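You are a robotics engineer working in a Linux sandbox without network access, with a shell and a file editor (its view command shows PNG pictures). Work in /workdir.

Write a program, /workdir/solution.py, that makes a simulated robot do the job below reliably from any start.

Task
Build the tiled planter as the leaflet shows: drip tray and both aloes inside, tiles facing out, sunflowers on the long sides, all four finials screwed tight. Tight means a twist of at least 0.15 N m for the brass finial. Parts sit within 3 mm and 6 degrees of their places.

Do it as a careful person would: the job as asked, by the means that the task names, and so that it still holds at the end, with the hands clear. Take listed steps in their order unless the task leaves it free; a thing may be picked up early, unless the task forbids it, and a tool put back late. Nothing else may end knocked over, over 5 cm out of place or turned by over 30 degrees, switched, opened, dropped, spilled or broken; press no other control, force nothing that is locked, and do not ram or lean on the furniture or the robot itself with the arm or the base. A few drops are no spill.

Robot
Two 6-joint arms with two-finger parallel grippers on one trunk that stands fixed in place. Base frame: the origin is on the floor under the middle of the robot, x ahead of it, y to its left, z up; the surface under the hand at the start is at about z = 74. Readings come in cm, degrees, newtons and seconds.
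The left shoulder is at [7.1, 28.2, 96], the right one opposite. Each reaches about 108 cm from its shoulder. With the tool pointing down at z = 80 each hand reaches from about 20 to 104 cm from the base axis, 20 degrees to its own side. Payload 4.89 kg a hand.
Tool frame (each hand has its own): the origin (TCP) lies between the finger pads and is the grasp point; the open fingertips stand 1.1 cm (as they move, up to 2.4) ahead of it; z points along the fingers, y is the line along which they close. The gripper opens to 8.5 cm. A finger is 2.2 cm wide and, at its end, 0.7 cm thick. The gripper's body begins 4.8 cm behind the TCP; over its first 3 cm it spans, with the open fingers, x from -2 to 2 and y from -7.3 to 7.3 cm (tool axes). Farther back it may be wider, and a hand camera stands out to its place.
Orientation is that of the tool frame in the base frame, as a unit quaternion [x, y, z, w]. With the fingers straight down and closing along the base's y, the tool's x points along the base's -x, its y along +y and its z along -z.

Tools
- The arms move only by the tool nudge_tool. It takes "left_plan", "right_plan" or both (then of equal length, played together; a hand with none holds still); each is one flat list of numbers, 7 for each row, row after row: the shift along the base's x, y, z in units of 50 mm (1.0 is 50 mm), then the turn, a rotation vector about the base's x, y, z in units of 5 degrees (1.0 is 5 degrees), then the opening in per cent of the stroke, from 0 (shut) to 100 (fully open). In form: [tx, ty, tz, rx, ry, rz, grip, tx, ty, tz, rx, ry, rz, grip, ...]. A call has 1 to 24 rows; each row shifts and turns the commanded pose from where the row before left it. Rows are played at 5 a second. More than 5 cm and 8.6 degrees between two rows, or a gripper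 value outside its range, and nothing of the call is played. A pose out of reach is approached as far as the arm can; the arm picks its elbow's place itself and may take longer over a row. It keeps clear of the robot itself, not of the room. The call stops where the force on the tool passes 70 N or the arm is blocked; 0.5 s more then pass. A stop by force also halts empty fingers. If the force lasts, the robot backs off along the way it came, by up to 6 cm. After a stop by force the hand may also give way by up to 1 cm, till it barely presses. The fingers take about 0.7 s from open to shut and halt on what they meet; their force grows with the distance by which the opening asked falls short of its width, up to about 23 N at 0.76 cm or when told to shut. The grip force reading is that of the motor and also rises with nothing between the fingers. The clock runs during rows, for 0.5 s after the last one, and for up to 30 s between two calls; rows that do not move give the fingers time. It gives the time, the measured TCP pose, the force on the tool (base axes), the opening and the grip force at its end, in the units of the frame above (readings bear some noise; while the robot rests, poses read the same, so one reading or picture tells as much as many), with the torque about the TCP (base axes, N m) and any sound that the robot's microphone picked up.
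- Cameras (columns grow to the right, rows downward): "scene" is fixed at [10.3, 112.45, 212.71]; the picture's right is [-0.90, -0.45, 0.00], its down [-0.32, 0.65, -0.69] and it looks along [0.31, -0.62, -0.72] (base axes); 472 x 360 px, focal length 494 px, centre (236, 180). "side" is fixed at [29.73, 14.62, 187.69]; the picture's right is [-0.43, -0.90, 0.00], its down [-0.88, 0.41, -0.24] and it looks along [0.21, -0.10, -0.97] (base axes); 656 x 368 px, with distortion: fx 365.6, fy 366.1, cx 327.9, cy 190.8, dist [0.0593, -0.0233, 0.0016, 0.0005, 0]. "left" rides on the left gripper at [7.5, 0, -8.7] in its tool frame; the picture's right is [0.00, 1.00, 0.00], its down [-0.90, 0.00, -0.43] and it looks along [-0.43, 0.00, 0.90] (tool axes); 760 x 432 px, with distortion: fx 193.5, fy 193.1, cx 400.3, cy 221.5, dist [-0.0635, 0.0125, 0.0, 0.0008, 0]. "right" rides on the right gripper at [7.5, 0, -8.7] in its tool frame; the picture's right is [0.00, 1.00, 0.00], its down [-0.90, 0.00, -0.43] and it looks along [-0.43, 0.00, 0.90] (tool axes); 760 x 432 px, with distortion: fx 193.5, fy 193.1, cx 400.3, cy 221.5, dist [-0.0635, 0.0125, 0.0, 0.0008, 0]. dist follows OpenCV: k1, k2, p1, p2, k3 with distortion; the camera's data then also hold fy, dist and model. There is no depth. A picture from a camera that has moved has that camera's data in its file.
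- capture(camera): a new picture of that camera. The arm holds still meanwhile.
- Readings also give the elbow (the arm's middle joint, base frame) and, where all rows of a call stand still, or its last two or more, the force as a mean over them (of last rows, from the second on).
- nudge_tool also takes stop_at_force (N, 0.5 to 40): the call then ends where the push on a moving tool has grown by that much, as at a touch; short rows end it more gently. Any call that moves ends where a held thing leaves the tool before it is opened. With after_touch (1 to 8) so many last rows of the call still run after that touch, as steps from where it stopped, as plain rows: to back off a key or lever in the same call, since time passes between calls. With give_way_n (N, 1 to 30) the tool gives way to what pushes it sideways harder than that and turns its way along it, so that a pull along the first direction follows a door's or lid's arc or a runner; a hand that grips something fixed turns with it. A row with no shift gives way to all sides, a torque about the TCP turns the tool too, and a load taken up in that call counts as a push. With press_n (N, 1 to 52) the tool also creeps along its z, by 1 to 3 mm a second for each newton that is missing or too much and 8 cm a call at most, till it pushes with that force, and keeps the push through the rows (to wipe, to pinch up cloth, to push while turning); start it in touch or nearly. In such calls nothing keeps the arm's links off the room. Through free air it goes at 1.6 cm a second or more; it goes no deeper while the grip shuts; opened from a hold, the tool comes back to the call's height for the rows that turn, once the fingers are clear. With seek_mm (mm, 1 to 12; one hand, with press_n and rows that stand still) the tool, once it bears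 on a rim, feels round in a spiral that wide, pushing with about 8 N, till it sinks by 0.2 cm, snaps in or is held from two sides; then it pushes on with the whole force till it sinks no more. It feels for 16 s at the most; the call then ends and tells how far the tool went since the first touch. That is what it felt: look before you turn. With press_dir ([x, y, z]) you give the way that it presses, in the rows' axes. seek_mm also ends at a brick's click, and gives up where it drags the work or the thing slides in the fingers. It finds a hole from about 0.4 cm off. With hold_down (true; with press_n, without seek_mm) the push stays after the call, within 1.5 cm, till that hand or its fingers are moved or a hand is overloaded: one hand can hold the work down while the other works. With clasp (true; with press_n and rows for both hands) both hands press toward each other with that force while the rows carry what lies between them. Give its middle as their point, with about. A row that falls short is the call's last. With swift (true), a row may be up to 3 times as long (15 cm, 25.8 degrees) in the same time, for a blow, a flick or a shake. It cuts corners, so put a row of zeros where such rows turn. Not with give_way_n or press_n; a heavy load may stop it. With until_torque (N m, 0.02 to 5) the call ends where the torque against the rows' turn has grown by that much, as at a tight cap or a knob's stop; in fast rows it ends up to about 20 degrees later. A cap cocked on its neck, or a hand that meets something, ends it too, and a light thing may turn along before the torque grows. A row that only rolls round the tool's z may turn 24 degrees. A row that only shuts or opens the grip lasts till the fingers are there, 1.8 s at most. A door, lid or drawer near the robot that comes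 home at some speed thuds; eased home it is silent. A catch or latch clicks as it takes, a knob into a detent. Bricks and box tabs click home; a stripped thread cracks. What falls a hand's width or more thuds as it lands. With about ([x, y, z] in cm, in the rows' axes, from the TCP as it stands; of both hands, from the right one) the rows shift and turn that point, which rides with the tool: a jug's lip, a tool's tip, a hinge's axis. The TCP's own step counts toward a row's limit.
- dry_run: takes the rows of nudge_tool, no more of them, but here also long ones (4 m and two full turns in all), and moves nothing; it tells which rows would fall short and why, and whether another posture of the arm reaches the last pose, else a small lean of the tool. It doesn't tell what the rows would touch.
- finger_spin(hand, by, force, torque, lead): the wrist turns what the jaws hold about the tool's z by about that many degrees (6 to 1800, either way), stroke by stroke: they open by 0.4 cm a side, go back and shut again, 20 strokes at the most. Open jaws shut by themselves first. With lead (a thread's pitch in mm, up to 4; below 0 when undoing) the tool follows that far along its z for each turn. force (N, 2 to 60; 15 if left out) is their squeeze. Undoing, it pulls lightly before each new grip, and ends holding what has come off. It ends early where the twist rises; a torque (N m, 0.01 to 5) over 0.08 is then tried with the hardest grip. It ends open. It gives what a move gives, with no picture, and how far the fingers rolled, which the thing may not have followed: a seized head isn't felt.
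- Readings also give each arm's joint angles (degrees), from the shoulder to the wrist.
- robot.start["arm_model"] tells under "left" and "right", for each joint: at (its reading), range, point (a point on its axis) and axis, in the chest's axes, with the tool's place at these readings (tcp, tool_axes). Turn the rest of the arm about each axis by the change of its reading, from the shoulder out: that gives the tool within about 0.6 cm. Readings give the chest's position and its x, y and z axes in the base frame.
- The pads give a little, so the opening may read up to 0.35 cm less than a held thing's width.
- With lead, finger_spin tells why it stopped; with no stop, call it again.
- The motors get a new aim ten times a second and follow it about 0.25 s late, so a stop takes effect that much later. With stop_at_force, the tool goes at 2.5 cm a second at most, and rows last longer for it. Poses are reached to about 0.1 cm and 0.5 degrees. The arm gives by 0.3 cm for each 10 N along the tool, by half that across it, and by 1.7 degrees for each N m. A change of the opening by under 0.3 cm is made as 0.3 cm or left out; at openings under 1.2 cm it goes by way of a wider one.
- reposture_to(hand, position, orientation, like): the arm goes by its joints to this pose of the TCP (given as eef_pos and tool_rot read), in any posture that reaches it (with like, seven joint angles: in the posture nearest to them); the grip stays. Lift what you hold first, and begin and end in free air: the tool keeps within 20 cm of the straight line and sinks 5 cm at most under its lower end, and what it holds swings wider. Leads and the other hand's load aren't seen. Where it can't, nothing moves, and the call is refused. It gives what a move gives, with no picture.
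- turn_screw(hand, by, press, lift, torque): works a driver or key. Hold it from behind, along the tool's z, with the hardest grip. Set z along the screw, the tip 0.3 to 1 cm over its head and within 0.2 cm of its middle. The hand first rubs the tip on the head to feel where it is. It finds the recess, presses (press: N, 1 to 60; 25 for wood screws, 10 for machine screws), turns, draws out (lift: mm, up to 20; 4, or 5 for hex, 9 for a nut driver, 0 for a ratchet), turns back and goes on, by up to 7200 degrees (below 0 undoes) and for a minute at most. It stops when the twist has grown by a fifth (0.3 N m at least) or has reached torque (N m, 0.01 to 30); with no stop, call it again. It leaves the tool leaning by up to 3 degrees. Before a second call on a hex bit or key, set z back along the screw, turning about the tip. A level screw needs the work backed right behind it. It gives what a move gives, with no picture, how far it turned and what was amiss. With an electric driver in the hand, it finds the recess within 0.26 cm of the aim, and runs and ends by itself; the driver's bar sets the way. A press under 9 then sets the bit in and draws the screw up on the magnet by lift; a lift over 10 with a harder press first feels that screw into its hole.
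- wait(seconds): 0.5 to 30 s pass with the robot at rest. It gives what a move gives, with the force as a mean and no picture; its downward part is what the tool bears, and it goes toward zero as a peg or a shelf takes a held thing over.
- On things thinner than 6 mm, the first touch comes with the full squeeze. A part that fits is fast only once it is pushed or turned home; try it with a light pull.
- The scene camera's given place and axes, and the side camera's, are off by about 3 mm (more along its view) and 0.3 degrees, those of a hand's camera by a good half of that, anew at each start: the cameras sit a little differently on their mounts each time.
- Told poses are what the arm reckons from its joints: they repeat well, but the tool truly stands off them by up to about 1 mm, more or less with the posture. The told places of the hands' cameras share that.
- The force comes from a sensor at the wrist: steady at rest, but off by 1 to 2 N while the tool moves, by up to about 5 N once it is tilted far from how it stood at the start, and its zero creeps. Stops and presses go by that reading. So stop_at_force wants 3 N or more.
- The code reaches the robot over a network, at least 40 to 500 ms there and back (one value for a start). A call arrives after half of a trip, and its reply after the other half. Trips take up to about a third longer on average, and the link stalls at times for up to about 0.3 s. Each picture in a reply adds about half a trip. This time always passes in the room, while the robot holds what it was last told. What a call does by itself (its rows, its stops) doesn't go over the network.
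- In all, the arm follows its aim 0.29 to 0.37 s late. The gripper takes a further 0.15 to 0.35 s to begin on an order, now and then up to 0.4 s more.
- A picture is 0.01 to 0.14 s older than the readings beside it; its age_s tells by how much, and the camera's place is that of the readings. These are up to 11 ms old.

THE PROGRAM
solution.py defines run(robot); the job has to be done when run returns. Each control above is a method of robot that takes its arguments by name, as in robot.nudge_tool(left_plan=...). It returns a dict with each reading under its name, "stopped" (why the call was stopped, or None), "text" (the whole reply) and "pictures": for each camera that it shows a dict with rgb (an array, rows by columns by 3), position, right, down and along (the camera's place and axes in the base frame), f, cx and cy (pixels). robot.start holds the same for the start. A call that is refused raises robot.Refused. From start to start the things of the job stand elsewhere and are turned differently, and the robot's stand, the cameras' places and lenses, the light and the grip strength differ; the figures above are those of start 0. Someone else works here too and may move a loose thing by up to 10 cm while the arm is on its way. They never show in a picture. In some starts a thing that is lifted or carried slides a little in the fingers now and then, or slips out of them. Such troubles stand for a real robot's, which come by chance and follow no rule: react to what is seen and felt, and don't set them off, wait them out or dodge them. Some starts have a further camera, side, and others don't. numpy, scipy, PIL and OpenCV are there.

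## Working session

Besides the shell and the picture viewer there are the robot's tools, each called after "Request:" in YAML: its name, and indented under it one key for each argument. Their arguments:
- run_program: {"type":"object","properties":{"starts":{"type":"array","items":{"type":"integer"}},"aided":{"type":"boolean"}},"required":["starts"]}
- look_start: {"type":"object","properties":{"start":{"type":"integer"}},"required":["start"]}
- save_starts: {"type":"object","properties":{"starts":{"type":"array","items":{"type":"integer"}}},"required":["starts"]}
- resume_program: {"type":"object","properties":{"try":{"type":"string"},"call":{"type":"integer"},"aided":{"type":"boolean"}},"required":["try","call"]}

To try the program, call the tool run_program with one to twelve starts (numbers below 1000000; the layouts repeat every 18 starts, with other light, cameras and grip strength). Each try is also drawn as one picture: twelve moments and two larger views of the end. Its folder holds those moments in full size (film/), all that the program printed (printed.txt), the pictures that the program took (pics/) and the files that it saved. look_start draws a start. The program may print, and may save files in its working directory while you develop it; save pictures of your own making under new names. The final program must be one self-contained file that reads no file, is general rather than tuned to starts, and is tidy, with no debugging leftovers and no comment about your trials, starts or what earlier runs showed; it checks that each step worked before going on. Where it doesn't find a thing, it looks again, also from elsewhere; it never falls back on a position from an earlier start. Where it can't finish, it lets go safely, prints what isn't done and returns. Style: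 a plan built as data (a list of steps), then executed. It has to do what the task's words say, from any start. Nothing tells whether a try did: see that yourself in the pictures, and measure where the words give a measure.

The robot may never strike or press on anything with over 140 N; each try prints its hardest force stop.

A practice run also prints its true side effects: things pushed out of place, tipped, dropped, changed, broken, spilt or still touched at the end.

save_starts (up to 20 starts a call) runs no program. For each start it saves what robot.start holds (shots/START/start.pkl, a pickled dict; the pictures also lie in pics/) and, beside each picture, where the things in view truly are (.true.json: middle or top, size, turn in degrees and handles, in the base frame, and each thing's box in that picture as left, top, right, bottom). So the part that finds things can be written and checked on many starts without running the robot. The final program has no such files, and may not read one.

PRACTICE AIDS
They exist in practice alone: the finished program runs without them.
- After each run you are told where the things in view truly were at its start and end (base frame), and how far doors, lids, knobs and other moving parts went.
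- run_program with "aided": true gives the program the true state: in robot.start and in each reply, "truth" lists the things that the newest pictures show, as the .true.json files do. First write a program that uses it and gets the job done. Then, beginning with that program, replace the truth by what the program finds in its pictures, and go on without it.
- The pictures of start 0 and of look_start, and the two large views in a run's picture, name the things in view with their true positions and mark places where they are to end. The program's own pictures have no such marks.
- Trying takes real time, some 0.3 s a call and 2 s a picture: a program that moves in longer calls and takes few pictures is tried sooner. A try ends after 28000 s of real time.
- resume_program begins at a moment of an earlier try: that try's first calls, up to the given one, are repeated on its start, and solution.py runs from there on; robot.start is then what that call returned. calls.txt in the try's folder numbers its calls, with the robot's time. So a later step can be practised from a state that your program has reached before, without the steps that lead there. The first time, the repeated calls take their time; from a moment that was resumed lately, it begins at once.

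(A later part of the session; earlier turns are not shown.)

View /workdir/v/f112_last.png

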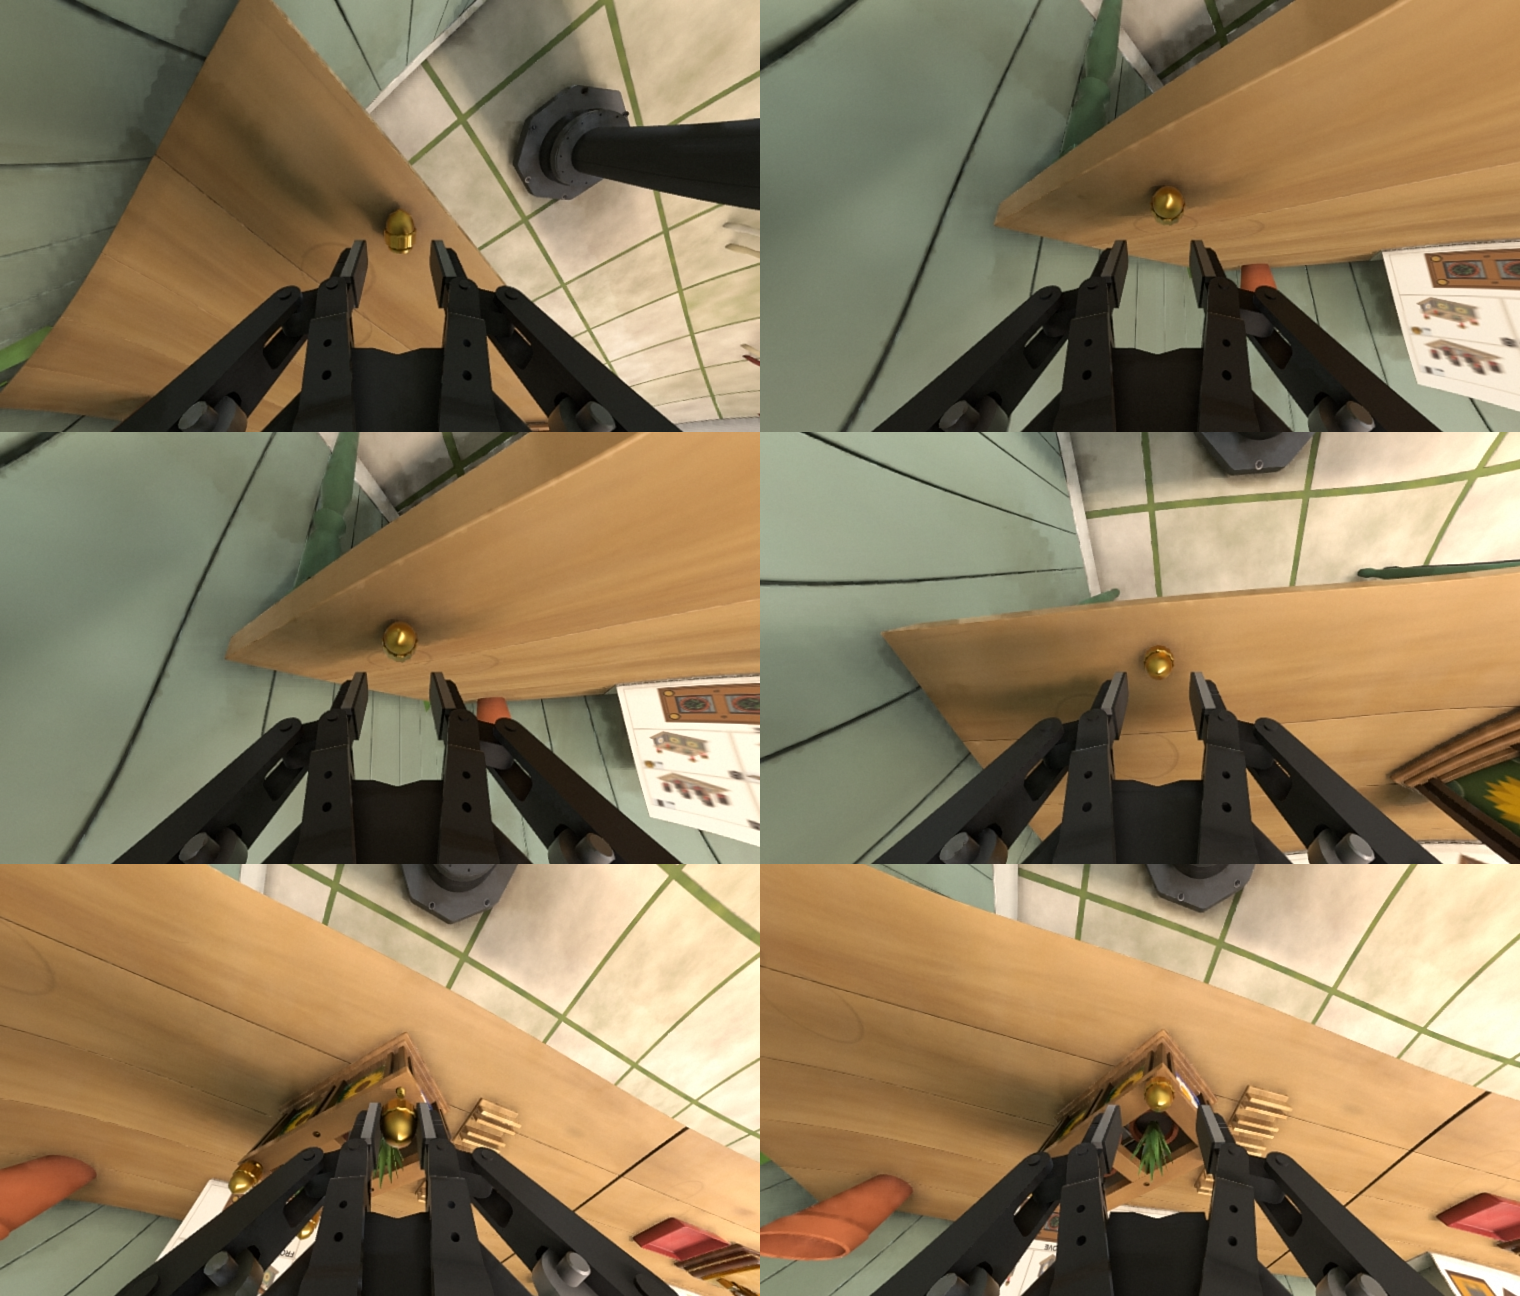

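View /workdir/runs/027_start112/film.png

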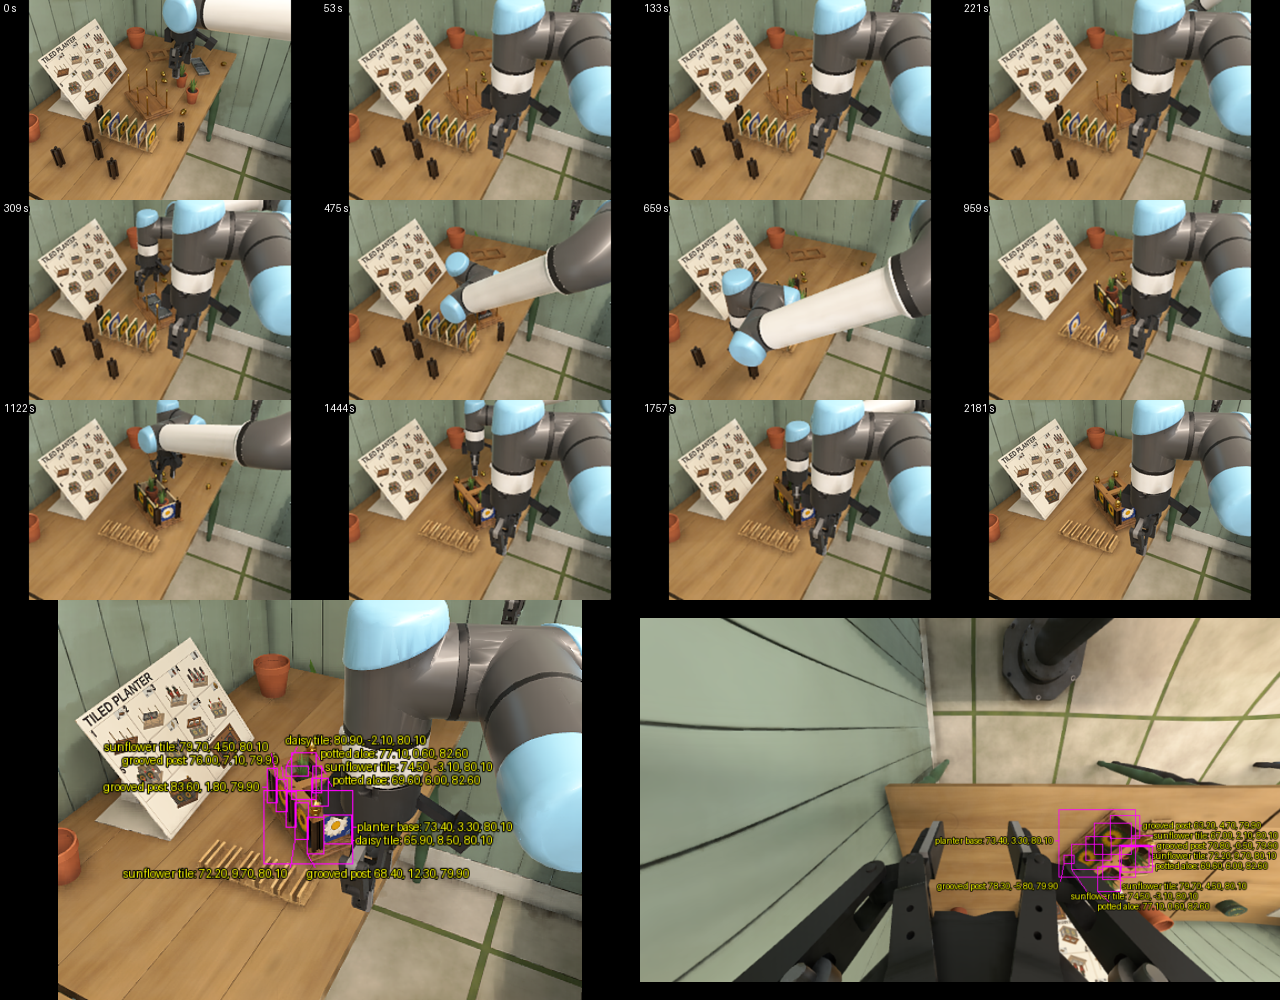

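```bash
cd /workdir && for d in runs/027_start*; do echo "== $d"; cat $d/printed.txt; done; ls runs/027_start112/film; grep -n finger_spin runs/027_start112/calls.txt
```

```text
== runs/027_start111
The planter is built.
== runs/027_start112
The planter is built.
== runs/027_start113
The planter is built.
== runs/027_start114
The planter is built.
== runs/027_start115
fit post 2 of 6: the right arm was stopped: it fell short of its aim
screw on finial 1 of 4: the finial slipped out of the fingers
The planter is built.
== runs/027_start116
fit aloe 1 of 2: the aloe slipped out of the fingers
fit daisy tile 2 of 2: the daisy tile slipped out of the fingers
fit daisy tile 2 of 2: the daisy tile slipped out of the fingers
The planter is built.
== runs/027_start117
The planter is built.
== runs/027_start118
The planter is built.
== runs/027_start119
The planter is built.
== runs/027_start120
The planter is built.
== runs/027_start121
screw on finial 4 of 4: the finial slipped out of the fingers
The planter is built.
== runs/027_start122
The planter is built.
00_0s.png
01_53s.png
02_133s.png
03_221s.png
04_309s.png
05_475s.png
06_659s.png
07_959s.png
08_1122s.png
09_1444s.png
10_1757s.png
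11_2181s.png
519:519 1261.3 s finger_spin
520:520 1315.2 s finger_spin
521:521 1369.7 s finger_spin
522:522 1383.0 s finger_spin
554:554 1503.8 s finger_spin
555:555 1558.3 s finger_spin
556:556 1613.4 s finger_spin
557:557 1627.3 s finger_spin
592:592 1756.6 s finger_spin
593:593 1810.9 s finger_spin
594:594 1866.1 s finger_spin
595:595 1880.3 s finger_spin
639:639 2042.2 s finger_spin
640:640 2098.0 s finger_spin
641:641 2154.6 s finger_spin
642:642 2168.2 s finger_spin
```

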